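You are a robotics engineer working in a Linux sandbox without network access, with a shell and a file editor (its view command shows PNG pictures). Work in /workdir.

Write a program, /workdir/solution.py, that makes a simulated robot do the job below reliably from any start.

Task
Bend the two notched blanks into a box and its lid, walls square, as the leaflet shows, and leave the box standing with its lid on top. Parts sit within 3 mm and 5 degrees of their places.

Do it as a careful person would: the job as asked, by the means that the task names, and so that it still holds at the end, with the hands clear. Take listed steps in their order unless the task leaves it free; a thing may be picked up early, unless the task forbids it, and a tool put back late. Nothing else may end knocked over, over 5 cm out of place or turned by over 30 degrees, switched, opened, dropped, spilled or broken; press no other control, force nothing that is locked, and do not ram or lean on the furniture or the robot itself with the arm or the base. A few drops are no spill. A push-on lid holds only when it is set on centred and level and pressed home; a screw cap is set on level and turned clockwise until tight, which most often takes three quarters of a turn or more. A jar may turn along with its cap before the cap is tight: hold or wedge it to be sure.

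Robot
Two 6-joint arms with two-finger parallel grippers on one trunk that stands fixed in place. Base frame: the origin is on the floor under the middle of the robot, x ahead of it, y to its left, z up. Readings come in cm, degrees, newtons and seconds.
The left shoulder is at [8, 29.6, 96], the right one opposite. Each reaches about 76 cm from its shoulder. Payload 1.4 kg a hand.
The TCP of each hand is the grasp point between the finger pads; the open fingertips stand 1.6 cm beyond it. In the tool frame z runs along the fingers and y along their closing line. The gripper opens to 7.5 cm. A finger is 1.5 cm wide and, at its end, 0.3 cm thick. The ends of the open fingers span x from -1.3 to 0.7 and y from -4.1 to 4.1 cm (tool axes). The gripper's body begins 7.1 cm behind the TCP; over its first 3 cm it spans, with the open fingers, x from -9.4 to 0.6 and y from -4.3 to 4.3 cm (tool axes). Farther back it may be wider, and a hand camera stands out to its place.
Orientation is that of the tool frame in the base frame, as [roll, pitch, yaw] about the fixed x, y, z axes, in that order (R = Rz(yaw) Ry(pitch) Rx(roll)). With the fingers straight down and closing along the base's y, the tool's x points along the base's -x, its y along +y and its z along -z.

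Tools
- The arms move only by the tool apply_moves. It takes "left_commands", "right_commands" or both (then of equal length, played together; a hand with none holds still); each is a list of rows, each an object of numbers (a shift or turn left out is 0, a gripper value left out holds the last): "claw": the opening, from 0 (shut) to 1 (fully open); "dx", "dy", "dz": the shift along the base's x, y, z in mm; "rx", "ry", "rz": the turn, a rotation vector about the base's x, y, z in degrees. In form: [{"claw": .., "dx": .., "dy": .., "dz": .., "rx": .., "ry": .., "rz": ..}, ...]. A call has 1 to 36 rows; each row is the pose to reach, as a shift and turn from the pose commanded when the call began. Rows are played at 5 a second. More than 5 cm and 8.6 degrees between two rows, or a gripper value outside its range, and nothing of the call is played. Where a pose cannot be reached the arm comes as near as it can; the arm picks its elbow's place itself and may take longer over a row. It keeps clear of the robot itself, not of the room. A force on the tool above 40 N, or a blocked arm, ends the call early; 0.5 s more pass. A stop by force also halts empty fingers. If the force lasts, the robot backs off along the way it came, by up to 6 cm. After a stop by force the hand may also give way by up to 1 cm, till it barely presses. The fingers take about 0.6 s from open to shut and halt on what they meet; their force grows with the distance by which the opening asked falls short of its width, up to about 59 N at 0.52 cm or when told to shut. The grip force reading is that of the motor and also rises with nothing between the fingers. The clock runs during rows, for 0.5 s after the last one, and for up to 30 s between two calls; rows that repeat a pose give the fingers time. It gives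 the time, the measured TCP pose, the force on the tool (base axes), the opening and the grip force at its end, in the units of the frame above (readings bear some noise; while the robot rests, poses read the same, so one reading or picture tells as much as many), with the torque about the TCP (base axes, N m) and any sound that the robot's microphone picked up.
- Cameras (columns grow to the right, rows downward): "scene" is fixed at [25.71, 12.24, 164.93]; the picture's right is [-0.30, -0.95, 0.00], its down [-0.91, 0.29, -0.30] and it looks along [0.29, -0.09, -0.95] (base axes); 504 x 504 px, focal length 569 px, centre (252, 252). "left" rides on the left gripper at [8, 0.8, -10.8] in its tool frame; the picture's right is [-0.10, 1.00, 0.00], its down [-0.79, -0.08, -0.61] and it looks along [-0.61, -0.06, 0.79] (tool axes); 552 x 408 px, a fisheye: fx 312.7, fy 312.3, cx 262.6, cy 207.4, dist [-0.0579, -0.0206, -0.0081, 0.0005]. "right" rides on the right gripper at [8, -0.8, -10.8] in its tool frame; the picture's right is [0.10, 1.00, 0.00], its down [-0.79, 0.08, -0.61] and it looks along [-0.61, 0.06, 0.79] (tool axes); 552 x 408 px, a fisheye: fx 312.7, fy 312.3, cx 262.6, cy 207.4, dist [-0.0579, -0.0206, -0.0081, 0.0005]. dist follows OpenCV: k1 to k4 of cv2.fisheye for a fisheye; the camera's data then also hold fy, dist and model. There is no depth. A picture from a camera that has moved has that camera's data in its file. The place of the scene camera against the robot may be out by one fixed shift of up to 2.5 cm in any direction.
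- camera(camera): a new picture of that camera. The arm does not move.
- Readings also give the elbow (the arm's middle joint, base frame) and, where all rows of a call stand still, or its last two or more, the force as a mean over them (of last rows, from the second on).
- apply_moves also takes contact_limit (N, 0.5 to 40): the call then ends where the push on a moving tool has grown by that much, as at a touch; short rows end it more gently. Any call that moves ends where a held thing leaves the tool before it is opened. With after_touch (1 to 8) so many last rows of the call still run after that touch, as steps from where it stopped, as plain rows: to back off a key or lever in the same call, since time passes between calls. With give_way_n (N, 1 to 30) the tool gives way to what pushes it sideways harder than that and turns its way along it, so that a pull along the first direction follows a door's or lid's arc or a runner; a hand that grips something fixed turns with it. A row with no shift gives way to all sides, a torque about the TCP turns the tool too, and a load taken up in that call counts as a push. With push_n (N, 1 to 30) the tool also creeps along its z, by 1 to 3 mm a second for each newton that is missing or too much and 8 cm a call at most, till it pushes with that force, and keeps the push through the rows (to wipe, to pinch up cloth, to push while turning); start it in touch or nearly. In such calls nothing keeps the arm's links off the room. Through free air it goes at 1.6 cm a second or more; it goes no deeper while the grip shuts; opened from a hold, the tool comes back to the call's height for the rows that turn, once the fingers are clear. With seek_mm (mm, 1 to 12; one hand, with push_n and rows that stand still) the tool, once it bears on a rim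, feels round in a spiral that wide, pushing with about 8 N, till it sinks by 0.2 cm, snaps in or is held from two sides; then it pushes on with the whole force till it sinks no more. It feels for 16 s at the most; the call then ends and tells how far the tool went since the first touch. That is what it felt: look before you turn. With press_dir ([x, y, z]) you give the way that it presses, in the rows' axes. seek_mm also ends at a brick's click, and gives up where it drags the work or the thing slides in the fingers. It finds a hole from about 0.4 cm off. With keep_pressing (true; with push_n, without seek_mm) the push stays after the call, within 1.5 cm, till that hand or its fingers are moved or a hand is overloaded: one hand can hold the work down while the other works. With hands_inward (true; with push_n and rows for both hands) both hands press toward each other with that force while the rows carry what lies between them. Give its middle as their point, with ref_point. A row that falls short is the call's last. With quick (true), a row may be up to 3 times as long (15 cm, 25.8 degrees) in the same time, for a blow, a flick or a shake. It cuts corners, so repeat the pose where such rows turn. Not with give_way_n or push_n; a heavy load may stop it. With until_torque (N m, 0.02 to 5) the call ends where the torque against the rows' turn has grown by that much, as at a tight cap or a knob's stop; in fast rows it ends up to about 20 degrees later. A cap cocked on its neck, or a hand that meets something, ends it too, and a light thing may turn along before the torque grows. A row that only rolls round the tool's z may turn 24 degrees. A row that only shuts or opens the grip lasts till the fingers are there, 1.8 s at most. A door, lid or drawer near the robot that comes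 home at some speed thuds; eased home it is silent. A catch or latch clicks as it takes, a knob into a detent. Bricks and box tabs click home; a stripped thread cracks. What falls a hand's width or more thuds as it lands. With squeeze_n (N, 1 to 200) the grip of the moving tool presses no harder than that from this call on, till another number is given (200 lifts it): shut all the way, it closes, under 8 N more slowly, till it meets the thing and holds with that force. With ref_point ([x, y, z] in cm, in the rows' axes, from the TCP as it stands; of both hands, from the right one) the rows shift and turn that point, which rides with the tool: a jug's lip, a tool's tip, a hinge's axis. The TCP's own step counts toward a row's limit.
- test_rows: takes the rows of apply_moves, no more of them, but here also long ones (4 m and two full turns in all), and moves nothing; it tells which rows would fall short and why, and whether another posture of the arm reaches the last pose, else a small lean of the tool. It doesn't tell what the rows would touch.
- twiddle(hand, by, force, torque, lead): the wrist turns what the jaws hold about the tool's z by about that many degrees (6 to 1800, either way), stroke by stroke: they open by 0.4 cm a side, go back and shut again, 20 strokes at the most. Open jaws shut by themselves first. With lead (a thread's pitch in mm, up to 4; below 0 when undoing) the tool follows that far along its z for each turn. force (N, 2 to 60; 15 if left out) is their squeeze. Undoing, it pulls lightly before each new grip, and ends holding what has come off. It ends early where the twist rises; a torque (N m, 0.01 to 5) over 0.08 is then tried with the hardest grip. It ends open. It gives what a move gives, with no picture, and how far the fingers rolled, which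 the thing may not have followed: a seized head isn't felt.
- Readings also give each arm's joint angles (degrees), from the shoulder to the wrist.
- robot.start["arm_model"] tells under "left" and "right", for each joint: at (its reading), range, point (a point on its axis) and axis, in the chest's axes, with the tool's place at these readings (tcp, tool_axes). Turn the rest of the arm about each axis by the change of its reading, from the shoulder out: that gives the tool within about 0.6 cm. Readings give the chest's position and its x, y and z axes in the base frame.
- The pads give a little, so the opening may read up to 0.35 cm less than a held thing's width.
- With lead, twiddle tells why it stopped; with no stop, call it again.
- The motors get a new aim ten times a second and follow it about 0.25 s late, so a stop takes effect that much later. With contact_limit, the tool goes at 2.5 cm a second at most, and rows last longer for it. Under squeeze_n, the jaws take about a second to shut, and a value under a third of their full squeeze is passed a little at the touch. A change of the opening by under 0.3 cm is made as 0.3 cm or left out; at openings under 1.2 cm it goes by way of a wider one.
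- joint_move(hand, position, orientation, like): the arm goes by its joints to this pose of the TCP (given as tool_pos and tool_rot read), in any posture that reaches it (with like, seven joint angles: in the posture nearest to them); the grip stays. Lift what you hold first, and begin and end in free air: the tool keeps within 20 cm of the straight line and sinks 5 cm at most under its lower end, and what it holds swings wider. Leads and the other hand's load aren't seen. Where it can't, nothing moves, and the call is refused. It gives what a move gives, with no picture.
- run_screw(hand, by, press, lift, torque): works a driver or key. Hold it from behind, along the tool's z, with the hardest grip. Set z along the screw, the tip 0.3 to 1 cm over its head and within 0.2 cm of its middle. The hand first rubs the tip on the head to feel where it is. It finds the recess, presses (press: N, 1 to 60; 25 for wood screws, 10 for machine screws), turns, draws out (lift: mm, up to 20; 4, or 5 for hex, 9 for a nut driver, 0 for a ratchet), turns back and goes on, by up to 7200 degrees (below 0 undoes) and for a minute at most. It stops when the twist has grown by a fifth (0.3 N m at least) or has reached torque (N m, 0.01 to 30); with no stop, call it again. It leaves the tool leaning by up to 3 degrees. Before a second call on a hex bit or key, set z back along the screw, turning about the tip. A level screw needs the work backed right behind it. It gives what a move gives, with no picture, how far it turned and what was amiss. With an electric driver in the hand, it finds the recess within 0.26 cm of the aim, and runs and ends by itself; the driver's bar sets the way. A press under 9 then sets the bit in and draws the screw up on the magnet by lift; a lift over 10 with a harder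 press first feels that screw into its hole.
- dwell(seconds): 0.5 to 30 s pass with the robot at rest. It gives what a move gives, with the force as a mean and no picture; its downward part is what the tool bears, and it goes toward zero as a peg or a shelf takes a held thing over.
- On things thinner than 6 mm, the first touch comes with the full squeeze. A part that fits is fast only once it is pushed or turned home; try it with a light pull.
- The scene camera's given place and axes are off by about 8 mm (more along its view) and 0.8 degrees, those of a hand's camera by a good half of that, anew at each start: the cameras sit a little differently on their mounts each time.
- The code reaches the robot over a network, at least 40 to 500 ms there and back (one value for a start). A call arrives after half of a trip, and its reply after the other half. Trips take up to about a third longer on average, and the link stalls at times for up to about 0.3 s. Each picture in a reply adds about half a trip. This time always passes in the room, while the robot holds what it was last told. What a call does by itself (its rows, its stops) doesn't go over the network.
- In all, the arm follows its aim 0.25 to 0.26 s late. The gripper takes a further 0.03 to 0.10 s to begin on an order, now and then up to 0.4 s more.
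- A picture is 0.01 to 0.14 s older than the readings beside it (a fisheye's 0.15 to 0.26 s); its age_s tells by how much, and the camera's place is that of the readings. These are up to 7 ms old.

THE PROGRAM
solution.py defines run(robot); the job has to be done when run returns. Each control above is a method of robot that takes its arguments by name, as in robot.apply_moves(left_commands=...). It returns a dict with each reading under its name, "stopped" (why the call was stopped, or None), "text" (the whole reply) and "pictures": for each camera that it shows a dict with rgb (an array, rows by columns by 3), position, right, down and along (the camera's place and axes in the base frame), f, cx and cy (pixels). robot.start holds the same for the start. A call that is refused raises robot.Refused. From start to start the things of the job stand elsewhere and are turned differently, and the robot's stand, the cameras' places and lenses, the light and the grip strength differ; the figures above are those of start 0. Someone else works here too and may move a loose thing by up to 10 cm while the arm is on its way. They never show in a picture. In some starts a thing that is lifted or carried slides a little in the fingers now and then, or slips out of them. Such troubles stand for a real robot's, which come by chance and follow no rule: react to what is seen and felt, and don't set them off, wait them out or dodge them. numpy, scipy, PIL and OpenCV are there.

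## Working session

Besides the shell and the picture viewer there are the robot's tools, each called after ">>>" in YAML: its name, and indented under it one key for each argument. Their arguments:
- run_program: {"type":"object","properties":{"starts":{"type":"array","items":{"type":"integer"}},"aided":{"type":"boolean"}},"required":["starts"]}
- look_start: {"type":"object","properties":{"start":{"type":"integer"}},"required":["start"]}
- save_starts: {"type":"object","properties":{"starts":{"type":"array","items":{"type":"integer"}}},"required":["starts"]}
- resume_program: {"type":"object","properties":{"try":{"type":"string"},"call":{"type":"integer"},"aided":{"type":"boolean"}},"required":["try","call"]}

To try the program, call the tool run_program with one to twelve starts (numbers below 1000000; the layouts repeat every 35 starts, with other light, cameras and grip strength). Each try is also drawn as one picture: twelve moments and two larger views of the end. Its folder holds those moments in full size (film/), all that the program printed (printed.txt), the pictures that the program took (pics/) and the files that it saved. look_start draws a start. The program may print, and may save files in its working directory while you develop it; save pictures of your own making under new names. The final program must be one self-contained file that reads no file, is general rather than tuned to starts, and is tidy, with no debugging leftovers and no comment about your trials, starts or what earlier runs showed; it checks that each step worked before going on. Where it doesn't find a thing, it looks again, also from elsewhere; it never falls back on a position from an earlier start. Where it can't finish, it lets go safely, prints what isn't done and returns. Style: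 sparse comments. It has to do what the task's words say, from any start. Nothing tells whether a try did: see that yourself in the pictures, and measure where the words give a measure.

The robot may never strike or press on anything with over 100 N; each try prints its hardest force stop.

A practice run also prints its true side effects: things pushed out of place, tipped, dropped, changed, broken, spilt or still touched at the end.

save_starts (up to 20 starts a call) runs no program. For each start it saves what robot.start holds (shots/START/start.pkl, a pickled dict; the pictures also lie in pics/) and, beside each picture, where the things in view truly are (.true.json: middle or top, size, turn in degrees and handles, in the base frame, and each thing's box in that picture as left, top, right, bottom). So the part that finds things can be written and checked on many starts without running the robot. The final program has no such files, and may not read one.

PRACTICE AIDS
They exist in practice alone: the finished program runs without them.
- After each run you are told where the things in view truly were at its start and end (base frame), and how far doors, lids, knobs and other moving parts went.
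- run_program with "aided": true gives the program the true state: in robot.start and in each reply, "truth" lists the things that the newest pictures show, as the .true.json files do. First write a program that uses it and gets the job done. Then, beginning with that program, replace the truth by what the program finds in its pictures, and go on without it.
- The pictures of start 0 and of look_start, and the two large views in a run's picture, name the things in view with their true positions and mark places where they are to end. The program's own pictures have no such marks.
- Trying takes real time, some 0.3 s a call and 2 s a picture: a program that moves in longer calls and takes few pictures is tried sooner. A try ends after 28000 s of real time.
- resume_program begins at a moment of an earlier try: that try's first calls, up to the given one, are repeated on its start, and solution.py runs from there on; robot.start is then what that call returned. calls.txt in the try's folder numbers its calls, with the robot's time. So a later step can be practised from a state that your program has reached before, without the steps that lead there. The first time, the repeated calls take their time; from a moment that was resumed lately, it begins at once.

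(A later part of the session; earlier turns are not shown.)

```bash
cd /workdir; cat src/g_job.py
```

```text
# ---------------------------------------------------------------- the job

OUTLOOKS = ((35, 17, 93, 0), (38, 14, 90, 25), (33, 24, 95, 30), (40, 20, 95, -20), (29, 15, 92, -10), (36, 28, 91, -35))
GENTLE, FIRM = 14, 24  # newtons of grip; more than gentle bends the walls in at the rim


class Job:
    def __init__(self, robot):
        self.rig = Rig(robot)
        self.world = World(self.rig)
        self.left, self.right = self.rig.arms
        self.box, self.lid = self.world.trays
        self.troubles, self.pushes = (Trouble, robot.Refused), 0

    def rest_pose(self, arm):
        return shift(30, arm.sign * 36, 95) @ turn(y=-12) @ DOWN

    def travel(self, arm, T, gap=None):
        """Moves through free air to T, by the shortest of a few routes that keeps clear."""
        world, other = self.world, self.rig.other(arm)
        theirs, start, width = arm_spheres(other, other.joints, other.gap), arm.pose, max(arm.gap, gap or 0)
        load = world.load(arm)
        if arm.solve(T)[1] < 0:
            raise Trouble(f"the {arm.side} hand cannot reach")

        def raised(T, height):
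            back = unit(vec(*arm.points[0][:2], 0) - T[:3, 3] * vec(1, 1, 0))
            poses = [shift(*(UP * height + back * height * part)) @ T for part in (0.3, 0.7, 1.2)]
            return next((P for P in poses if arm.solve(P)[1] > 4), poses[0])

        def joints(stops):
            qs = [arm.solve(P)[0] for P in [start] + stops]
            return np.vstack([np.linspace(a, b, int(np.abs(b - a).max() / 4) + 3)[1:] for a, b in zip(qs, qs[1:])])

        rest, best = self.rest_pose(arm), None
        routes = [[T]] + [[raised(start, a), raised(T, b), T] for a, b in ((2, 2), (5, 2), (2, 5), (5, 5), (9, 9))]
        routes += [[raised(start, h), rest, raised(T, h), T] for h in (3, 7)]
        for k, stops in enumerate(routes):
            q = joints(stops)
            spheres = arm_spheres(arm, q, width, load)
            free = np.minimum(world.room(spheres, carried=load), apart(spheres, theirs))
            ends = np.minimum(free[0] + 0.3 * norm(spheres[0][:, 0] - spheres[0][0, 0]), free[-1] + 0.3 * norm(spheres[0][:, 0] - spheres[0][-1, 0]))
            cost = 0.1 * k + 10 * np.maximum(np.minimum(ends - 0.2, 2.2) - free, 0).max() + 100 * (min(arm.solve(P)[1] for P in stops) < 1)
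            if best is None or cost < best[0]:
                best = (cost, q, k, free.min())
        if best[0] > 3: note('  travel', arm.side, float(best[0]), best[2], float(best[3]))  # dev
        done = self.rig.move({arm: arm.aims(arm.chain(best[1])[0])}, gap=gap)
        if done and arm.adrift:
            arm.anchor()
        self.check_grip(arm)
        if not done:
            raise Trouble(f"the {arm.side} arm was stopped on its way")

    def park(self, *arms):
        for arm in arms:
            if arm.adrift or norm(between(arm.pose, self.rest_pose(arm))) > 6:
                self.travel(arm, self.rest_pose(arm))

    def calibrate(self):
        """Finds each hand camera's true place on its gripper from the fingers in its picture."""
        mounts = {arm: [] for arm in self.rig.arms}
        for x, y, z, lean in ((33, 28, 93, 10), (36, 24, 89, 10), (31, 20, 88, 20), (39, 30, 88, 0), (34, 33, 88, 15)):
            todo = [arm for arm in mounts if len(mounts[arm]) < 2]
            if not todo:
                break
            self.rig.move({arm: [shift(x, arm.sign * y, z) @ turn(y=-lean) @ DOWN] for arm in todo}, step=3, gap=7.5)
            for arm in todo:
                view = self.world.picture(arm.side)
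                arm.given_mount = inv(arm.reading) @ view.pose
                mount = find_mount(view, arm.given_mount, arm.gap)
                if mount is not None:
                    mounts[arm].append(between(arm.given_mount, mount))
        for arm, found in mounts.items():
            if not found:
                raise Trouble(f"the {arm.side} camera does not see its fingers")
            note('mount', *found)  # dev
            arm.mount = nudge(arm.given_mount, np.mean(found, 0))

    def survey(self):
        """Looks over the bench with the empty hands until each part that lies there has been seen twice."""
        world, taken = self.world, []
        arms = [arm for arm in self.rig.arms if world.load(arm) is None]
        seen = {tray: 0 for tray in world.trays if tray.holder is None}
        for k, (x, y, z, yaw) in enumerate(OUTLOOKS):
            for arm in arms:
                inward = 0 if len(arms) == 2 else 12
                self.travel(arm, shift(x, 4 + arm.sign * (y - inward), z) @ turn(z=-arm.sign * yaw) @ turn(y=-12) @ DOWN, 0)
            views = {arm: world.view(arm) for arm in arms}
            for tray in seen:
                if tray.seat is not None and not k:
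                    world.loosen(tray, yaw=2, xy=0.5)
                if k == 2 and not seen[tray] and tray.vacated is None and tray.angles.max() > 10:
                    for flap, angle in enumerate(tray.angles):
                        world.swing(tray, flap, angle, 20)
                for arm in arms[::1 if tray is self.box else -1]:
                    if tray is self.box and world.covered:
                        seen[tray] = 2 * (seen[self.lid] > 0)
                    elif tray.seat is not None and world.observe(arm, views[arm], tray, 0.7):
                        seen[tray] += 1
                    elif seen[tray] < 2 and (k or tray.seat is None) and world.find(arm, views[arm], tray):
                        seen[tray] = 1
            for arm in arms:
                views[arm].pose = arm.pose @ arm.mount
                if world.known and world.baulk is None:
                    world.find_baulk(views[arm])
            taken += views.values()
            if k and min(seen.values(), default=2) >= 2 and world.baulk is not None:
                return world.find_room(taken)
        raise Trouble("not found: " + (" and ".join(tray.name for tray in seen if seen[tray] < 2) or "the timber behind the blanks"))

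    def hover(self, tray, poses_of, gap=0.0, away=UP):
        """Brings the hands to just short of the poses that `poses_of` gives for the tray, and looks."""
        world = self.world
        for _ in range(4):
            goals = {arm: frame(away * min(1.2 + 2 * world.doubt(arm, tray), 5)) @ T for arm, T in poses_of().items()}
            for arm, T in goals.items():
                self.travel(arm, T, gap)
            ahead = {arm: between(arm.pose, T)[3:] for arm, T in poses_of().items()}
            world.loosen(tray, yaw=0.3, xy=0.05)
            if not any([world.look(arm, tray) for arm in goals]):
                break
            if all(norm(between(arm.pose, T)[3:] - ahead[arm]) < 0.4 for arm, T in poses_of().items()):
                return
        raise Trouble(f"lost sight of the {tray.name}")

    def press(self, pushes, angles, forces=None, away=0.0, rows=3):
        """Aims each fingertip at its flap's angle, with a force that leans a little toward the hinge."""
        aims = {}
        for arm, push in pushes.items():
            force = -forces[arm] * push.normal(angles[arm] + 5) if forces else None
            aims[arm] = [arm.aims(frame(away * push.normal(angles[arm])) @ push.pose(angles[arm]), force)]
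        return self.rig.move(aims, rows=rows)

    def follow(self, tray, pushes):
        """Looks while the hands press, and tells how each one touches its flap."""
        world = self.world
        world.loosen(tray, yaw=0.5, xy=0.1)
        for arm, push in pushes.items():
            world.swing(tray, push.flap, push.progress(arm.pose).angle, 8)
            world.unsettle(arm)
        for arm in pushes:
            world.look(arm, tray)
        touches = {arm: push.progress(arm.pose) for arm, push in pushes.items()}
        for arm, t in touches.items(): note('   ', arm.side[0], 'at', float(t.angle), 'r', float(t.lever), 'hold', float(t.hold), t.stray[:2].round(1), 'F', (pushes[arm].axes(t.angle) @ (arm.force @ tray.pose[:3, :3])).round(), '|', told(tray) if arm is self.right else tray.angles.round())  # dev
        return touches

    def stroke(self, tray, pushes):
        """Bends two flaps on in steps, as long as both fingertips stay in place. Tells whether they got there."""
        angle = {arm: tray.angles[push.flap] for arm, push in pushes.items()}
        force = {arm: min(0.6 * push.needed(angle[arm]), 20) for arm, push in pushes.items()}
        goal, end, torques, done = dict(angle), PUSHED_TO[pushes[self.left].flap], [], False
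        for arm, push in pushes.items():
            start = frame(0.4 * push.normal(angle[arm])) @ push.pose(angle[arm])
            arm.slide(start)
            arm.settle(start)
        self.press(pushes, angle, away=-0.25)
        for step in range(20):
            if not self.press(pushes, goal, force, rows=3 if step else 5):
                break
            touches, strayed = self.follow(tray, pushes), False
            for arm, push in pushes.items():
                touch, normal = touches[arm], push.normal(touches[arm].angle)
                felt, needed = arm.force @ normal, push.force_at(touch.lever)
                if step and angle[arm] + 4 < touch.angle < 75:
                    torques.append(felt * touch.lever / 100)
                    tray.torque[push.flap % 2::2] = np.median(torques + [tray.torque[push.flap]])
                if touch.hold < 0.22 or needed > min(1.5 * push.needed(touch.angle), 36) or felt > 35:
                    strayed, push.bias = True, np.clip(push.bias - 0.7 * touch.stray, -1, 1)
                lag = np.radians(goal[arm] - touch.angle) * touch.lever * (normal @ arm.stiffness(arm.joints) @ normal)
                force[arm] += min(np.clip(0.5 * lag, -3, 3) if step else 0.25 * force[arm], 1.5 * needed + 2 - felt, 33 - felt)
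                angle[arm] = touch.angle
                if felt > 0.5 * needed:
                    push.reached = max(push.reached, touch.angle)
            done = min(angle.values()) > min(end - 6, 74)
            if done or strayed:
                break
            goal = {arm: max(min(min(angle.values()) + 14, end + 2), angle[arm]) for arm in pushes}
        if done and end == 90:
            angle = self.press_home(tray, pushes, force, touches)
            done = min(angle.values()) > 85
        self.press(pushes, angle, rows=5)
        self.press(pushes, angle, away=0.7)
        self.rig.move({arm: [shift(z=0.8 * tray.wall) @ arm.aim] for arm in pushes})
        for arm, push in pushes.items():
            self.world.swing(tray, push.flap, *((90, 1.5) if done and end == 90 else (angle[arm], 6)))
            self.world.unsettle(arm, fresh=True)
        self.world.loosen(tray, yaw=2, xy=0.4)
        return done

    def press_home(self, tray, pushes, force, touches):
        """Presses both end walls against the block, with more than the force that bends them."""
        wanted = {arm: min(1.2 * push.force_at(touches[arm].lever) + 3, 21) for arm, push in pushes.items()}
        self.press(pushes, dict.fromkeys(pushes, 90), force, rows=4)
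        for _ in range(6):
            short = {arm: wanted[arm] - arm.force @ push.normal(90) for arm, push in pushes.items()}
            note('    home', [round(float(v)) for v in wanted.values()], [round(float(v)) for v in short.values()], told(tray))  # dev
            if max(short.values()) < 0.5:
                break
            extra = {arm: arm.yielding(arm.joints, -np.clip(short[arm] + 1, 0, 3) * push.normal(93)) for arm, push in pushes.items()}
            if not self.rig.move({arm: [arm.chain(arm.solve(arm.aim)[0] + extra[arm])[0]] for arm in pushes}, rows=2):
                break
        return {arm: touch.angle for arm, touch in self.follow(tray, pushes).items()}

    def fold(self, tray, flaps):
        pushes = plan_fold(self.world, tray, flaps)
        self.park(*pushes)
        for _ in range(6):
            self.hover(tray, lambda: {arm: push.pose(tray.angles[push.flap]) for arm, push in pushes.items()})
            done = self.stroke(tray, pushes)
            note('  bent', done, told(tray), tray.angles, tray.torque, [p.bias for p in pushes.values()])  # dev
            if done:
                return
        raise Trouble(f"the walls of the {tray.name} did not bend")

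    def straddle(self, arm, tray, grip):
        """Brings the open jaws over the long walls."""
        away = -np.sign(grip[2, 2]) * tray.pose[:3, 2]
        self.hover(tray, lambda: {arm: frame(away * tray.grip_depth) @ tray.pose @ grip}, 7.5, away)
        before = frame(away * (tray.grip_depth + 0.5)) @ tray.pose @ grip
        arm.slide(before)
        arm.settle(before)
        if not arm.slide(tray.pose @ grip, 0.6) or between(arm.pose, tray.pose @ grip)[3:] @ away < -0.8:
            arm.slide(before)
            raise Trouble(f"the fingers met the {tray.name}")
        arm.settle(tray.pose @ grip, 0.12, 1)

    def withdraw(self, arm, tray):
        """Opens the jaws and backs out past the tray's walls."""
        arm.jaws(7.5)
        way = tray.pose[:3, 2]
        arm.slide(frame(-np.sign(way @ arm.pose[:3, 2]) * way * (tray.wall + 1.5)) @ arm.pose)

    def squeeze(self, tray):
        """Presses the long walls square between the jaws."""
        arm, grip = plan_visit(self.world, tray, *grips_on(tray, False, min(tray.wall - 0.25, 2.7), np.arange(-5, 5.1)))
        self.park(self.rig.other(arm))
        self.straddle(arm, tray, grip)
        arm.jaws(0)
        square = abs(arm.gap - 2 * tray.reach[LEFT]) < 0.2
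        note('  squeezed', arm.gap, self.rig.state[arm.side + '_finger_force'], arm.force, told(tray))  # dev
        self.withdraw(arm, tray)
        self.world.loosen(tray, yaw=2, xy=0.3)
        for flap in (LEFT, RIGHT):
            self.world.swing(tray, flap, *((90, 1) if square else (tray.angles[flap], 12)))
        self.world.look(arm, tray)
        if not square:
            raise Trouble(f"the long walls of the {tray.name} are not square")

    # ---- carrying

    def check_grip(self, arm):
        tray = self.world.load(arm)
        if tray is not None and arm.gap < 2 * tray.reach[LEFT] - 0.8:
            self.world.hand_over(tray, None)
            raise Trouble(f"the {tray.name} slipped out of the {arm.side} hand")

    def see_grip(self, arm):
        """Measures how the tray sits in the fingers, where it may have slid or swung; tells whether it was seen."""
        world = self.world
        tray, view = world.load(arm), world.view(arm)
        world.loosen(tray, 2, 2, 0.25, 0.25)
        if world.observe(arm, view, tray, 0.75):
            return True
        swung = list(arm.pose @ turn(y=np.arange(-60, 61, 12)) @ tray.seat)
        return world.choose(arm, view, tray, swung, (5, 5, 0.8, 0.8), 0.75) or world.observe(arm, view, tray)

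    def grasp(self, arm, tray, grip):
        self.straddle(arm, tray, grip)
        arm.jaws(0, GENTLE)
        note('  grasp', round(arm.gap * 100), self.rig.state[arm.side + '_finger_force'], arm.force, told(tray))  # dev
        if not -0.18 < arm.gap - 2 * tray.reach[LEFT] < 0.7:
            self.withdraw(arm, tray)
            raise Trouble(f"the {arm.side} hand missed the {tray.name}")
        self.world.hand_over(tray, arm)

    def pick(self, arm, tray, grip):
        """Lifts the tray clear of what it lies on. Tilted or clamped, it would jam on its block."""
        self.park(self.rig.other(arm))
        self.grasp(arm, tray, grip)
        height, floor = tray.wall + 2.5, apply(tray.pose, tray.hull())[:, 2].max()
        for _ in range(3):
            arm.slide(shift(z=height) @ arm.pose, 0.4)
            self.check_grip(arm)
            self.see_grip(arm)
            height = floor + 2 - apply(tray.pose, tray.hull())[:, 2].min()
            note('  picked', float(height), arm.force, told(tray))  # dev
            if height < 0.8:
                return arm.jaws(0, GENTLE if tray.held_by_rim else FIRM)
        self.release(arm, tray)
        raise Trouble(f"the {tray.name} does not come free")

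    def lower(self, arm, depth):
        """Goes down until something bears the hand; tells whether it did within that depth."""
        for _ in range(int(depth / 0.25) + 1):
            if not self.rig.move({arm: [shift(z=-0.25) @ arm.aim]}) or arm.force[2] > 5:
                self.check_grip(arm)
                return True
        return False

    def release(self, arm, tray):
        self.world.hand_over(tray, None)
        self.withdraw(arm, tray)

    def set_down(self, tray, spot):
        arm, world = tray.holder, self.world
        self.travel(arm, shift(z=2.5) @ spot @ inv(tray.seat))
        self.see_grip(arm)
        arm.slide(shift(z=1) @ spot @ inv(tray.seat))
        arm.settle(shift(z=1) @ spot @ inv(tray.seat), 0.15)
        self.check_grip(arm)
        landed = self.lower(arm, 3.5)
        note('  lowered', landed, arm.force, between(spot, tray.pose))  # dev
        world.hand_over(tray, None)
        world.place(tray, frame([*tray.pose[:2, 3], spot[2, 3]], spot[:3, :3]), 0.3, 3, 0.6, 0.4)
        self.withdraw(arm, tray)
        if not world.look(arm, tray):
            raise Trouble(f"the {tray.name} is not where it was set down")
        note('  set down', tray.pose[:3, 3], heading(tray.pose), told(tray))  # dev

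    def move_aside(self, tray, rim_up):
        """Stands the tray on a free part of the bench, the same side toward the hand."""
        spots, cost = free_spots(self.world, tray, rim_up)
        costs, grips = rate_carrying(self.world, tray, spots)
        i, j, k = cheapest(np.array(costs) + cost[:, None], f"set the {tray.name} down")
        if tray.holder is None:
            self.pick(self.rig.arms[i], tray, grips[k])
        self.park(self.rig.other(tray.holder))
        self.set_down(tray, spots[j])

    def turn_over(self, tray):
        """One hand passes the tray to the other, which sets it down the other way up."""
        giver, give, meet, take, spot = plan_turn(self.world, tray)
        taker = self.rig.other(giver)
        note('turn', giver.side, meet[:3, 3], spot[:3, 3], heading(spot))  # dev
        if tray.holder is None:
            self.pick(giver, tray, give)
        self.park(taker)
        self.travel(giver, meet @ give)
        self.see_grip(giver)
        self.grasp(taker, tray, take)
        self.withdraw(giver, tray)
        self.park(giver)
        self.check_grip(taker)
        self.see_grip(taker)
        self.set_down(tray, spot)

    def feel_side(self, tray):
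        """Finds out which side of a fallen tray is up, by whether the shut fingers sink into it."""
        arm, grip = plan_visit(self.world, tray, *grips_on(tray, tray.rim_up, -0.6, (0,), 16))
        self.park(self.rig.other(arm))
        self.hover(tray, lambda: {arm: tray.pose @ grip})
        arm.slide(tray.pose @ grip)
        if self.lower(arm, 1.9) == tray.rim_up:
            tray.pose = tray.pose @ shift(z=-tray.wall) @ turn(x=180)
        tray.side_known = True
        arm.slide(shift(z=4) @ arm.pose)
        note('  felt', tray.name, tray.rim_up, told(tray))  # dev

    def tip_over(self, tray):
        """Pushes a tray that lies on a long wall over, toward one side and the next time toward the other."""
        self.pushes += 1
        way = unit(np.cross(UP, tray.pose[:3, 0]))
        way *= np.sign(way @ vec(0.5, 1, 0)) * (-1) ** self.pushes
        top = apply(tray.pose, -UP * tray.wall / 2) + UP * (tray.reach[LEFT] - 0.9)
        start = frame(top - way * (tray.wall / 2 + 1.8), np.stack([np.cross(way, UP), way, UP], 1))
        grips, cost = grips_on(tray, False, 0, (0,))
        arm, grip = plan_visit(self.world, tray, inv(tray.pose) @ start @ grips, cost)
        self.park(self.rig.other(arm))
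        self.hover(tray, lambda: {arm: shift(z=1.5) @ tray.pose @ grip})
        for move in (0 * UP, way * 6.5, way * 6.5 + UP * 5):
            arm.slide(frame(move) @ tray.pose @ grip, 0.5)
        tray.pose = frame(way * 5) @ tray.pose
        self.survey()

    def orient(self, tray, rim_up):
        """Gets a tray to lie, or to hang in a hand, with the wanted side up."""
        if tray.holder is None and tray.on_side:
            self.tip_over(tray)
            if tray.on_side:
                raise Trouble(f"the {tray.name} lies on its side")
        if not tray.side_known:
            self.feel_side(tray)
        if (tray.rim_up if tray.holder is None else tray.held_by_rim) != rim_up:
            self.turn_over(tray)

    def cover(self):
        """Hooks one corner of the tilted lid over the box, and draws the box along while levelling the lid."""
        world, box, lid = self.world, self.box, self.lid
        costs, grips = rate_covering(world, box.pose @ BOTH_WAYS)
        i, side, way, k = cheapest(costs, "carry the lid to the box")
        arm, steps = self.rig.arms[i], lid_way(lid, grips[k], 2 * side - 1)
        if lid.holder is None:
            self.pick(arm, lid, grips[k])
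        self.park(self.rig.other(arm))

        def hand(step):
            return lid_seat(box.pose @ BOTH_WAYS[way], box) @ step @ inv(lid.seat)

        seen = []
        for step in steps[:len(APPROACH)]:
            self.travel(arm, hand(step))
            self.see_grip(arm)
            world.loosen(box, yaw=0.5, xy=0.1)
            seen.append(world.look(arm, box))
            note('  over', seen, world.doubt(arm, box), told(lid)[20:42], told(box)[20:42])  # dev
            if not any(seen) and len(seen) == 2:
                raise Trouble("lost sight of the box")
        for step in steps[len(APPROACH):]:
            arm.slide(hand(step), 0.4)
            arm.settle(hand(step), 0.1, 2)
            self.check_grip(arm)
            note('  entry', between(hand(step), arm.pose), arm.force.round(), told(lid)[20:42], told(box)[20:42])  # dev
        home = hand(np.eye(4))[2, 3]
        for x, y, yaw in ((0, 0, 0), (0.3, 0.3, 2), (-0.3, 0.3, -2), (-0.3, -0.3, 2), (0.3, -0.3, -2)):
            self.rig.move({arm: [nudge(arm.aim, vec(0, 0, yaw, x, y, 0.3))]})
            self.lower(arm, 3)
            note('  home', float(arm.pose[2, 3] - home), told(lid), told(box))  # dev
            if arm.pose[2, 3] < home + 0.75:
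                break
        else:
            arm.slide(shift(z=4) @ arm.pose, 0.4)
            raise Trouble("the lid does not go on")
        self.release(arm, lid)
        world.place(box, frame([*lid.pose[:2, 3], box.pose[2, 3]], box.pose[:3, :3]), 0.3, 3, 0.4, 0.3)
        world.place(lid, lid_seat(box.pose, box), 4, 3, 0.4, 0.7)

    # ---- the whole

    @property
    def box_stands(self):
        box = self.box
        return box.holder is None and box.side_known and box.rim_up and slant(box.pose) < 5 and box.pose[2, 3] < self.world.bench + 1.5

    @property
    def lid_is_on(self):
        rise = self.lid.pose[2, 3] - self.box.pose[2, 3] - self.box.wall
        note('  lid on?', float(rise), slant(self.lid.pose), told(self.lid))  # dev
        return self.box_stands and self.world.covered and slant(self.lid.pose) < 4 and abs(rise) < 0.9

    def form(self, tray):
        if tray.angles[[LEFT, RIGHT]].min() < 54:
            self.fold(tray, (LEFT, RIGHT))
        if tray.angles[[LEFT, RIGHT]].min() < 85:
            self.squeeze(tray)
        if tray.angles[[NEAR, FAR]].min() < 85:
            self.fold(tray, (NEAR, FAR))
        self.survey()
        if not tray.folded:
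            raise Trouble(f"the walls of the {tray.name} are not square")

    def assemble(self):
        box, lid = self.box, self.lid
        if not self.box_stands:
            if lid.holder is not None:
                self.move_aside(lid, lid.held_by_rim)
            self.orient(box, True)
        if not self.box_stands:
            self.move_aside(box, True)
        self.orient(lid, False)
        if lid.holder is not None and rate_covering(self.world, box.pose @ BOTH_WAYS)[0].min() > 20:
            self.move_aside(lid, False)
        if rate_covering(self.world, box.pose @ BOTH_WAYS)[0].min() > 20:
            self.move_aside(box, True)
        self.cover()
        self.survey()
        if not self.lid_is_on:
            raise Trouble("the lid is not down on the box")

    def work(self):
        if any(arm.mount is None for arm in self.rig.arms):
            self.calibrate()
        self.survey()
        for tray in self.world.trays:
            note(tray.name, tray.pose[:3, 3], heading(tray.pose), tray.angles.round())  # dev
            if tray.vacated is None and not tray.folded:
                self.form(tray)
        if not self.lid_is_on:
            self.assemble()
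        self.park(*self.rig.arms)

    def retreat(self):
        for arm in self.rig.arms:
            with suppress(Trouble):
                self.check_grip(arm)
            if arm.pose[2, 3] < self.world.bench + 12:
                arm.slide(shift(z=3) @ arm.pose)
        for arm in sorted(self.rig.arms, key=lambda arm: self.world.load(arm) is not None):
            self.park(arm)

    def give_up(self):
        for tray in self.world.trays:
            with suppress(*self.troubles):
                if tray.holder is not None:
                    self.move_aside(tray, tray.held_by_rim)
            with suppress(*self.troubles):
                if tray.holder is not None:
                    self.lower(tray.holder, 30)
                    self.release(tray.holder, tray)
        with suppress(*self.troubles):
            self.retreat()

    def run(self):
        for attempt in range(10):
            try:
                if attempt:
                    self.retreat()
                self.work()
                return print("Done: the box stands with its lid on.")
            except self.troubles as trouble:
                print(f"Looking again: {trouble}.")
                note('TROUBLE', trouble, told(self.box), '|', told(self.lid))  # dev
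        self.give_up()
        unbent = [f"the walls of the {tray.name} are not all bent square" for tray in self.world.trays if not tray.folded]
        print("Not done:", "; ".join(unbent + ["the lid is not seen to be on the standing box"]))


def run(robot):
    Job(robot).run()
```

```bash
cd /workdir; cat src/c_vision.py src/d_tray.py
```

```text
# ---------------------------------------------------------------- pictures

class View:
    """A picture with its lens; `pose` takes camera axes to the frame of the readings."""

    def __init__(self, picture):
        self.data = picture
        u, _, vt = np.linalg.svd(np.stack([picture[k] for k in ("right", "down", "along")], 1))
        self.pose = frame(picture["position"], u @ vt)
        rgb = picture["rgb"].astype("f4")
        self.grey = cv2.GaussianBlur(rgb.mean(2), (0, 0), 0.5)
        self.warmth = cv2.GaussianBlur(np.log((rgb[..., 0] + 8) / (rgb[..., 2] + 8)), (0, 0), 0.9)
        self.clear_to = np.full(self.grey.shape, 255, "u1")  # how far each pixel sees, in half centimetres
        if picture.get("model") == "fisheye":
            v, u = np.indices(self.grey.shape)
            self.clear_to[np.hypot(u - picture["cx"], v - picture["cy"]) > 0.88 * picture["f"]] = 0

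    def pixels(self, Q):
        d = self.data
        x, y, z = Q[..., 0], Q[..., 1], Q[..., 2]
        if d.get("model") == "fisheye":
            r = np.hypot(x, y) + 1e-12
            t = np.minimum(np.arctan2(r, z), 1.35)
            k, t2 = d["dist"], t * t
            s = t * (1 + t2 * (k[0] + t2 * (k[1] + t2 * (k[2] + t2 * k[3])))) / r
        else:
            s = 1 / np.maximum(z, 1e-3)
        return np.stack([d["cx"] + d["f"] * s * x, d["cy"] + d.get("fy", d["f"]) * s * y], -1)

    def project(self, P):
        return self.pixels(apply(inv(self.pose), P))

    def normals(self, Q, along):
        u = self.pixels(Q)
        d = unit(self.pixels(Q + 0.01 * along) - u)
        return u, np.c_[-d[:, 1], d[:, 0]]

    def hide(self, pieces, grow):
        """Marks what lies behind these convex pieces, given in camera axes, as not to be used."""
        for Q in pieces:
            Q = Q[Q[:, 2] > 0.5]
            if len(Q) > 2:
                hull, mask = cv2.convexHull(np.round(self.pixels(Q)).astype("i4")), np.full_like(self.clear_to, 255)
                cv2.fillPoly(mask, [hull], int(2 * norm(Q).min()))
                cv2.polylines(mask, [hull], True, int(2 * norm(Q).min()), 2 * grow + 1)
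                self.clear_to = np.minimum(self.clear_to, mask)

    def shows(self, u, distance=120):
        return sample(self.clear_to, u, 0, 0) > 2 * distance + 1


def sample(image, u, order=1, outside=None):
    mode = dict(mode="nearest") if outside is None else dict(cval=outside)
    return map_coordinates(image, [u[..., 1], u[..., 0]], order=order, **mode)


def peaks(strength, steps):
    """Place and height of each row's highest value, to a fraction of a step."""
    i, k = np.arange(len(strength)), np.clip(strength.argmax(1), 1, len(steps) - 2)
    a, b, c = strength[i, k - 1], strength[i, k], strength[i, k + 1]
    part = np.clip(0.5 * (a - c) / (np.minimum(a - 2 * b + c, 0) - 1e-9), -1, 1)
    return steps[k] + part * (steps[1] - steps[0]), b


def slopes(f, n, h=1e-3):
    r = f(np.zeros(n))
    return r, np.stack([(f(h * e) - r) / h for e in np.eye(n)], 1)


# ---------------------------------------------------------------- the gripper's shape

FRONT, TIP = 0.62, 1.5


def finger_outer(z):
    return 0.287 + 0.175 * (TIP - z) + 0.238 * np.maximum(0, -1.18 - z)


def finger_back(z):
    return -0.618 - 0.98 * (1.3 - z) + 0.0373 * z * z


def finger_outline(gap):
    """Points and directions along the fingers' outline, as the hand's own camera sees it."""
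    points, along = [], []
    for s in (-1, 1):
        curves = ((lambda z: np.c_[FRONT + 0 * z, s * (gap / 2 + finger_outer(z)), z], np.arange(1.3, -5.1, -0.2), s),
                  (lambda z: np.c_[finger_back(z), s * (gap / 2 + 0.034 - 0.054 * z), z], np.arange(0.9, -3, -0.2), -s))
        for curve, z, way in curves:
            points.append(curve(z))
            along.append(way * unit(curve(z + 0.01) - curve(z)))
        points.append([(FRONT, s * (gap / 2 + y), TIP) for y in (0.07, 0.09, 0.11)])
        along.append([(0, -1, 0)] * 3)
    return np.vstack(points), np.vstack(along)


def cuboid(x, y, z):
    return np.array([(a, b, c) for a in np.linspace(*x, 4) for b in np.linspace(*y, 4) for c in np.linspace(*z, 4)])


def gripper_pieces(gap):
    """Convex pieces of fingers and body in the tool frame."""
    pieces = []
    for s in (-1, 1):
        for span in ((1.6, -1.18), (-1.18, -5.3), (-5.3, -7.1)):
            pieces.append(np.array([(x, s * (gap / 2 + y), z) for z in np.linspace(*span, 4)
                                    for x, y in ((FRONT, 0), (FRONT, min(finger_outer(z), 2.5)), (finger_back(z) - 0.1, 0))]))
    return pieces + [cuboid((-9.4, 0.9), (-5, 5), (-10, -6.6))]


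def find_mount(view, given, gap):
    """The camera's true pose in the tool frame, from where it sees the fingers; None if unclear."""
    P, along = finger_outline(gap)
    Q = apply(inv(given), P)
    _, n = view.normals(Q, along @ given[:3, :3])
    grid = np.arange(-1.8, 1.81, 0.12)
    moves = np.stack(np.meshgrid(grid, grid, np.arange(-2, 2.01, 0.4)), -1).reshape(-1, 3)
    u, log = view.pixels(Q[None, ::2] - moves[:, None]), np.log(view.grey + 5)
    score = np.minimum(sample(log, u + 3 * n[::2], 0) - sample(log, u - 3 * n[::2], 0), 0.8).mean(1)
    x = np.r_[0, 0, 0, given[:3, :3] @ moves[score.argmax()]]
    prior = 1 / vec(0.3, 0.3, 0.3, 0.6, 0.6, 0.6) ** 2
    for reach in (7, 5, 3, 3, 2, 2, 2):
        T = nudge(given, x)
        u, n = view.normals(apply(inv(T), P), along @ T[:3, :3])
        steps = np.arange(-reach - 1, reach + 1.01, 0.5)
        grey = sample(view.grey, u[:, None] + n[:, None] * steps[:, None])
        off, rise = peaks(grey[:, 2:] - grey[:, :-2], steps[1:-1])
        r, J = slopes(lambda d: ((view.pixels(apply(inv(nudge(given, x + d)), P)) - u) * n).sum(1) - off, 6)
        w = 2.0 * (rise > 8) / (1 + (r / (0.25 * reach)) ** 2)
        x = x - np.linalg.solve(J.T @ (J * w[:, None]) + np.diag(prior), J.T @ (w * r) + prior * x)
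    good = (np.abs(r) < 0.6) & (rise > 8)
    tips = ((np.abs(r) < 1) & (rise > 6))[P[:, 2] == TIP].reshape(2, 3).sum(1)
    return nudge(given, x) if good.mean() > 0.55 and tips.min() >= 2 else None


# ---------------------------------------------------------------- the blanks

SHEET = 0.07
FAR, LEFT, NEAR, RIGHT = range(4)
OUTWARD = np.array([(1, 0, 0), (0, 1, 0), (-1, 0, 0), (0, -1, 0)], float)
HINGE = np.cross(UP, OUTWARD)


class Tray:
    """A blank: its floor is the x-y plane of `pose`, and its four flaps fold toward -z."""

    def __init__(self, name, length, width, wall, block_height):
        self.name, self.wall, self.block_height = name, wall, block_height
        self.reach = vec(length, width, length, width) / 2
        self.span = vec(width, length, width, length) / 2
        self.angles = np.zeros(4)
        self.seat = self.holder = self.vacated = None
        self.side_known = True
        self.torque, self.grip_depth = 0.07 * self.span, 0.4 + 0.6 * wall
        rows = []
        for i, span in enumerate(self.span):
            for u in np.arange(0.25 - span, span - 0.2, 0.25):
                rows += [(i, u, wall, 0), (i, u, 0, 2)]
            rows += [(i, s * span, r, s) for r in np.arange(0.3, wall - 0.15, 0.2) for s in (-1, 1)]
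        rows = np.array(sorted(rows, key=lambda row: (row[0], row[3])))
        self.flap, self.u, self.r = rows[:, 0].astype(int), rows[:, 1], rows[:, 2]
        self.kind = rows[:, 3].astype(int)
        self.edge = 4 * self.flap + self.kind + 1

    @property
    def pose(self):
        return self.seat if self.holder is None else self.holder.pose @ self.seat

    @pose.setter
    def pose(self, T):
        self.seat = T if self.holder is None else inv(self.holder.pose) @ T

    @property
    def folded(self):
        return self.angles.min() > 84

    @property
    def rim_up(self):
        return self.pose[2, 2] < 0

    @property
    def on_side(self):
        return slant(self.pose) > 60

    @property
    def held_by_rim(self):
        return self.seat[2, 2] > 0

    @property
    def block(self):
        """The pose of the top of its forming block."""
        return self.pose if self.vacated is None else self.vacated

    def axes(self, angles):
        """Each flap's direction from its hinge, and its outer normal."""
        c, s = np.cos(np.radians(angles))[:, None], np.sin(np.radians(angles))[:, None]
        return c * OUTWARD - s * UP, s * OUTWARD + c * UP

    def points(self, angles):
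        i = self.flap
        return self.reach[i, None] * OUTWARD[i] + self.u[:, None] * HINGE[i] + self.r[:, None] * self.axes(angles)[0][i]

    def plates(self, angles):
        """Middle and half sides of the floor and the flaps."""
        way = self.axes(angles)[0] * self.wall / 2
        return [(0 * UP, self.reach[0] * OUTWARD[0], self.reach[1] * OUTWARD[1])] + [
            (self.reach[i] * OUTWARD[i] + way[i], way[i], self.span[i] * HINGE[i]) for i in range(4)]

    def hull(self):
        """Points all over the folded tray, in its own frame."""
        return cuboid((-self.reach[0], self.reach[0]), (-self.reach[1], self.reach[1]), (-self.wall, 0))

    def block_plates(self):
        x, y, z = (self.reach[0] - 0.1) * OUTWARD[0], (self.reach[1] - 0.1) * OUTWARD[1], UP * (self.block_height / 2 - 0.05)
        middle = -UP * (self.block_height / 2 + 0.05)
        return [(middle + s * n, a, b) for n, a, b in ((x, y, z), (y, x, z), (z, x, y)) for s in (-1, 1)]


def placed(T, plates):
    return [(apply(T, c), T[:3, :3] @ a, T[:3, :3] @ b) for c, a, b in plates]


def blocked(Q, plates, slack):
    """Which of these points, in camera axes, lie behind one of the plates."""
    hit, distance = np.zeros(len(Q), bool), np.linalg.norm(Q, axis=1)
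    for c, a, b in plates:
        n = unit(np.cross(a, b))
        t = (c @ n) / (Q @ n + 1e-9)
        X = t[:, None] * Q - c
        hit |= ((t > 0) & ((1 - t) * distance > 0.35) & (np.abs(X @ unit(a)) < np.linalg.norm(a) + slack)
                & (np.abs(X @ unit(b)) < np.linalg.norm(b) + slack))
    return hit


def visible_edges(view, tray, T, angles, others):
    """The tray's edge samples that the view shows: index, thickness offset, pixel, outward normal."""
    X = inv(view.pose) @ T
    i, kind = tray.flap, tray.kind
    way, face = (v[i] for v in tray.axes(angles))
    fold, side = (kind == 2)[:, None], (np.abs(kind) == 1)[:, None]
    Q = apply(X, tray.points(angles))
    sight = unit(-Q) @ X[:3, :3]
    along = np.where(side, way, HINGE[i])
    outward = np.where(fold, unit(face + UP), np.where(side, kind[:, None] * HINGE[i], way))
    across = np.cross(along, sight)
    across *= np.sign((across * outward).sum(1))[:, None]
    extra = SHEET / 2 * np.where(fold, face + UP, face * np.sign((face * across).sum(1))[:, None])
    Q = Q + extra @ X[:3, :3].T
    u, n = view.normals(Q, along @ X[:3, :3].T)
    n *= np.sign(((view.pixels(Q + 0.01 * across @ X[:3, :3].T) - u) * n).sum(1))[:, None]
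    seen = view.shows(u, norm(Q)) & (np.abs((along * sight).sum(1)) < 0.93)
    seen &= ~side[:, 0] | (not tray.folded) | (np.maximum((sight * face).sum(1), (sight * outward).sum(1)) > 0.05)
    seen &= (kind != 2) | ((angles[i] > 25) & (np.maximum(sight[:, 2], (sight * face).sum(1)) > 0.05))
    seen &= ~blocked(Q, placed(X, tray.plates(angles)), -0.02) & ~blocked(Q, placed(inv(view.pose), others), 0.1)
    return np.flatnonzero(seen), extra[seen], u[seen], n[seen]


def edge_strength(view, u, n, steps):
    """How strongly brightness and colour change at each step along the normals."""
    line = u[:, None] + n[:, None] * np.r_[steps[0] - 0.5, steps, steps[-1] + 0.5][:, None]
    grey, warmth = sample(view.grey, line), sample(view.warmth, line)
    light = np.abs(grey[:, 2:] - grey[:, :-2]) / (grey.mean(1, keepdims=True) + 25)
    return light + np.maximum(warmth[:, 2:] - warmth[:, :-2], 0)


def misses(view, tray, T, angles, edges):
    """How the samples move along their normals as the tray's pose and angles change."""
    index, extra, u, n = edges

    def across(d):
        Q = apply(inv(view.pose) @ nudge(T, d), tray.points(angles + d[6:])[index] + extra)
        return (view.pixels(Q) * n).sum(1)

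    return slopes(across, 10)[1]


def rough_fits(view, tray, spread, others):
    """Changes of pose and angles, drawn from their spread, that lay many samples on edges."""
    edges = visible_edges(view, tray, tray.pose, tray.angles, others)
    if len(edges[0]) < 25:
        return []
    J, root = misses(view, tray, tray.pose, tray.angles, edges), np.linalg.cholesky(spread)
    steps, rng, fits = np.arange(-60, 60.1, 0.5), np.random.default_rng(0), []
    strength = np.minimum(edge_strength(view, edges[2], edges[3], steps), 0.15).astype("f4")
    wide = np.sqrt(((J @ root) ** 2).sum(1).mean())
    for blur in (0.6, 0.25):
        z = 1.3 * rng.standard_normal((600, 10))
        for shrink in (1, 0.6, 0.35, 0.2, 0.1):
            width = 2 * max(1, blur * shrink * wide)
            soft = cv2.GaussianBlur(cv2.dilate(strength, np.ones((1, 2 * int(width / 2) + 1))), (0, 1), width / 2)
            at = np.clip(np.round(z @ (J @ root).T * 2).astype(int) + 120, 0, 240)
            best = z[np.argsort((z * z).sum(1) * 0.0005 - soft[np.arange(len(J)), at].mean(1))[:15]]
            z = np.vstack([best, np.repeat(best, 39, 0) + 0.5 * shrink * rng.standard_normal((585, 10))])
        fits.append(root @ z[0])
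    return fits


def swung_flaps(view, tray, x, doubt, others):
    """The change x with each doubtful flap swung to where its edges show best."""
    x, steps = x.copy(), np.arange(-1.5, 1.6, 0.5)
    for flap in np.flatnonzero(doubt > 4):
        scores = {}
        for angle in range(0, 94, 3):
            x[6 + flap] = change = angle - tray.angles[flap]
            if abs(change) < 4 * doubt[flap]:
                index, _, u, n = visible_edges(view, tray, nudge(tray.pose, x), tray.angles + x[6:], others)
                own = (tray.flap[index] == flap) & (tray.kind[index] != 2)
                strength = edge_strength(view, u[own], n[own], steps).max(1)
                scores[change] = (np.minimum(strength / 0.05, 2) - 1).sum() - 0.5 * (change / doubt[flap]) ** 2
        x[6 + flap] = max(scores, key=scores.get, default=0)
    return x


class Fit(namedtuple("Fit", "merit change information share count")):
    """A change of pose and angles, the picture's information about it, and the share and number
    of the visible samples that found an edge."""

    def __gt__(self, other):
        return self.merit > other.merit


def fit_tray(view, tray, spread, others, x, reaches=(7, 5, 4, 3, 2, 2, 1.5)):
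    """Lays the tray's edges on the picture's, beginning with the change x."""
    prior = inv(spread)
    for reach in reaches:
        pose, angles = nudge(tray.pose, x), tray.angles + x[6:]
        edges = index, _, u, n = visible_edges(view, tray, pose, angles, others)
        if len(index) < 25:
            return Fit(0.0, x, np.zeros((10, 10)), 0.0, 0)
        steps = np.arange(-reach - 0.5, reach + 0.51, 0.5)
        close = (tray.edge[index, None] == tray.edge[index]) & (np.abs(index[:, None] - index) <= 2)
        strength = close @ edge_strength(view, u, n, steps) / close.sum(1, keepdims=True)
        off, height = peaks(np.sqrt(strength) * np.exp(-0.25 * (steps / (reach + 1)) ** 2), steps)
        clear = (height > 0.17) & (np.abs(off) < reach + 0.2)
        trust = clear * np.minimum(height / 0.3, 1) ** 2
        # Samples on one edge share their errors, so a long edge counts for less than its length.
        trust = trust / (0.15 + 0.08 * np.bincount(tray.edge[index], trust, 16)[tray.edge[index]])
        J, d = misses(view, tray, pose, angles, edges), np.zeros(10)
        for scale in (0.6, 0.35, 0.25, 0.25):
            w = trust / (1 + ((J @ d - off) / max(scale * reach, 0.5)) ** 2)
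            information = J.T @ (J * w[:, None])
            d = np.linalg.solve(information + prior, J.T @ (w * off) - prior @ x)
        x = x + d
    found = clear & (np.abs(J @ d - off) < 0.9)
    return Fit(found.sum() * found.mean() ** 2 - 0.5 * x @ prior @ x, x, information, found.mean(), int(found.sum()))


def search(view, tray, height):
    """Likely places of the tray's top outline at this height, anywhere on the near part of the bench."""
    cell = 0.3
    X, Y = np.meshgrid(np.arange(12, 78, cell), np.arange(-52, 52, cell), indexing="ij")
    u = view.project(np.stack([X, Y, X * 0 + height], -1))
    usable = cv2.erode(view.shows(u).astype("u1"), np.ones((5, 5), "u1"))
    light, warmth = (np.gradient(cv2.GaussianBlur(sample(m, u), (0, 0), 1.0)) for m in (np.log(view.grey + 20), view.warmth))
    outline = (tray.kind == 2) == (tray.angles[tray.flap] > 30)
    P = tray.points(tray.angles)[outline]
    normal = np.where((np.abs(tray.kind) == 1)[:, None], tray.kind[:, None] * HINGE[tray.flap], OUTWARD[tray.flap])[outline]
    best = []
    for yaw in range(-90, 90, 4):
        R, score = rot((0, 0, yaw)), 0
        for out in OUTWARD:
            a, b, _ = R @ out
            edge = (np.minimum(np.abs(a * light[0] + b * light[1]) / 0.06, 1)
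                    + np.clip((a * warmth[0] + b * warmth[1]) / 0.025, -1, 1)) / 2
            kernel = np.zeros((81, 81), "f4")
            np.add.at(kernel, tuple(np.round(P[normal @ out > 0.5] @ R.T / cell).astype(int).T[:2] + 40), 1 / len(P))
            score = score + cv2.filter2D(np.where(usable, edge, 0.2).astype("f4"), -1, kernel, borderType=cv2.BORDER_CONSTANT)
        k = np.unravel_index(score.argmax(), score.shape)
        best.append((float(score[k]), shift(X[k], Y[k], height) @ turn(z=yaw)))
    poses = []
    for score, T in sorted(best, key=lambda b: -b[0]):
        if score > 0.3 and all(np.linalg.norm(between(T, other)[3:]) > 2 for other in poses):
            poses.append(T)
    return poses[:3]
```

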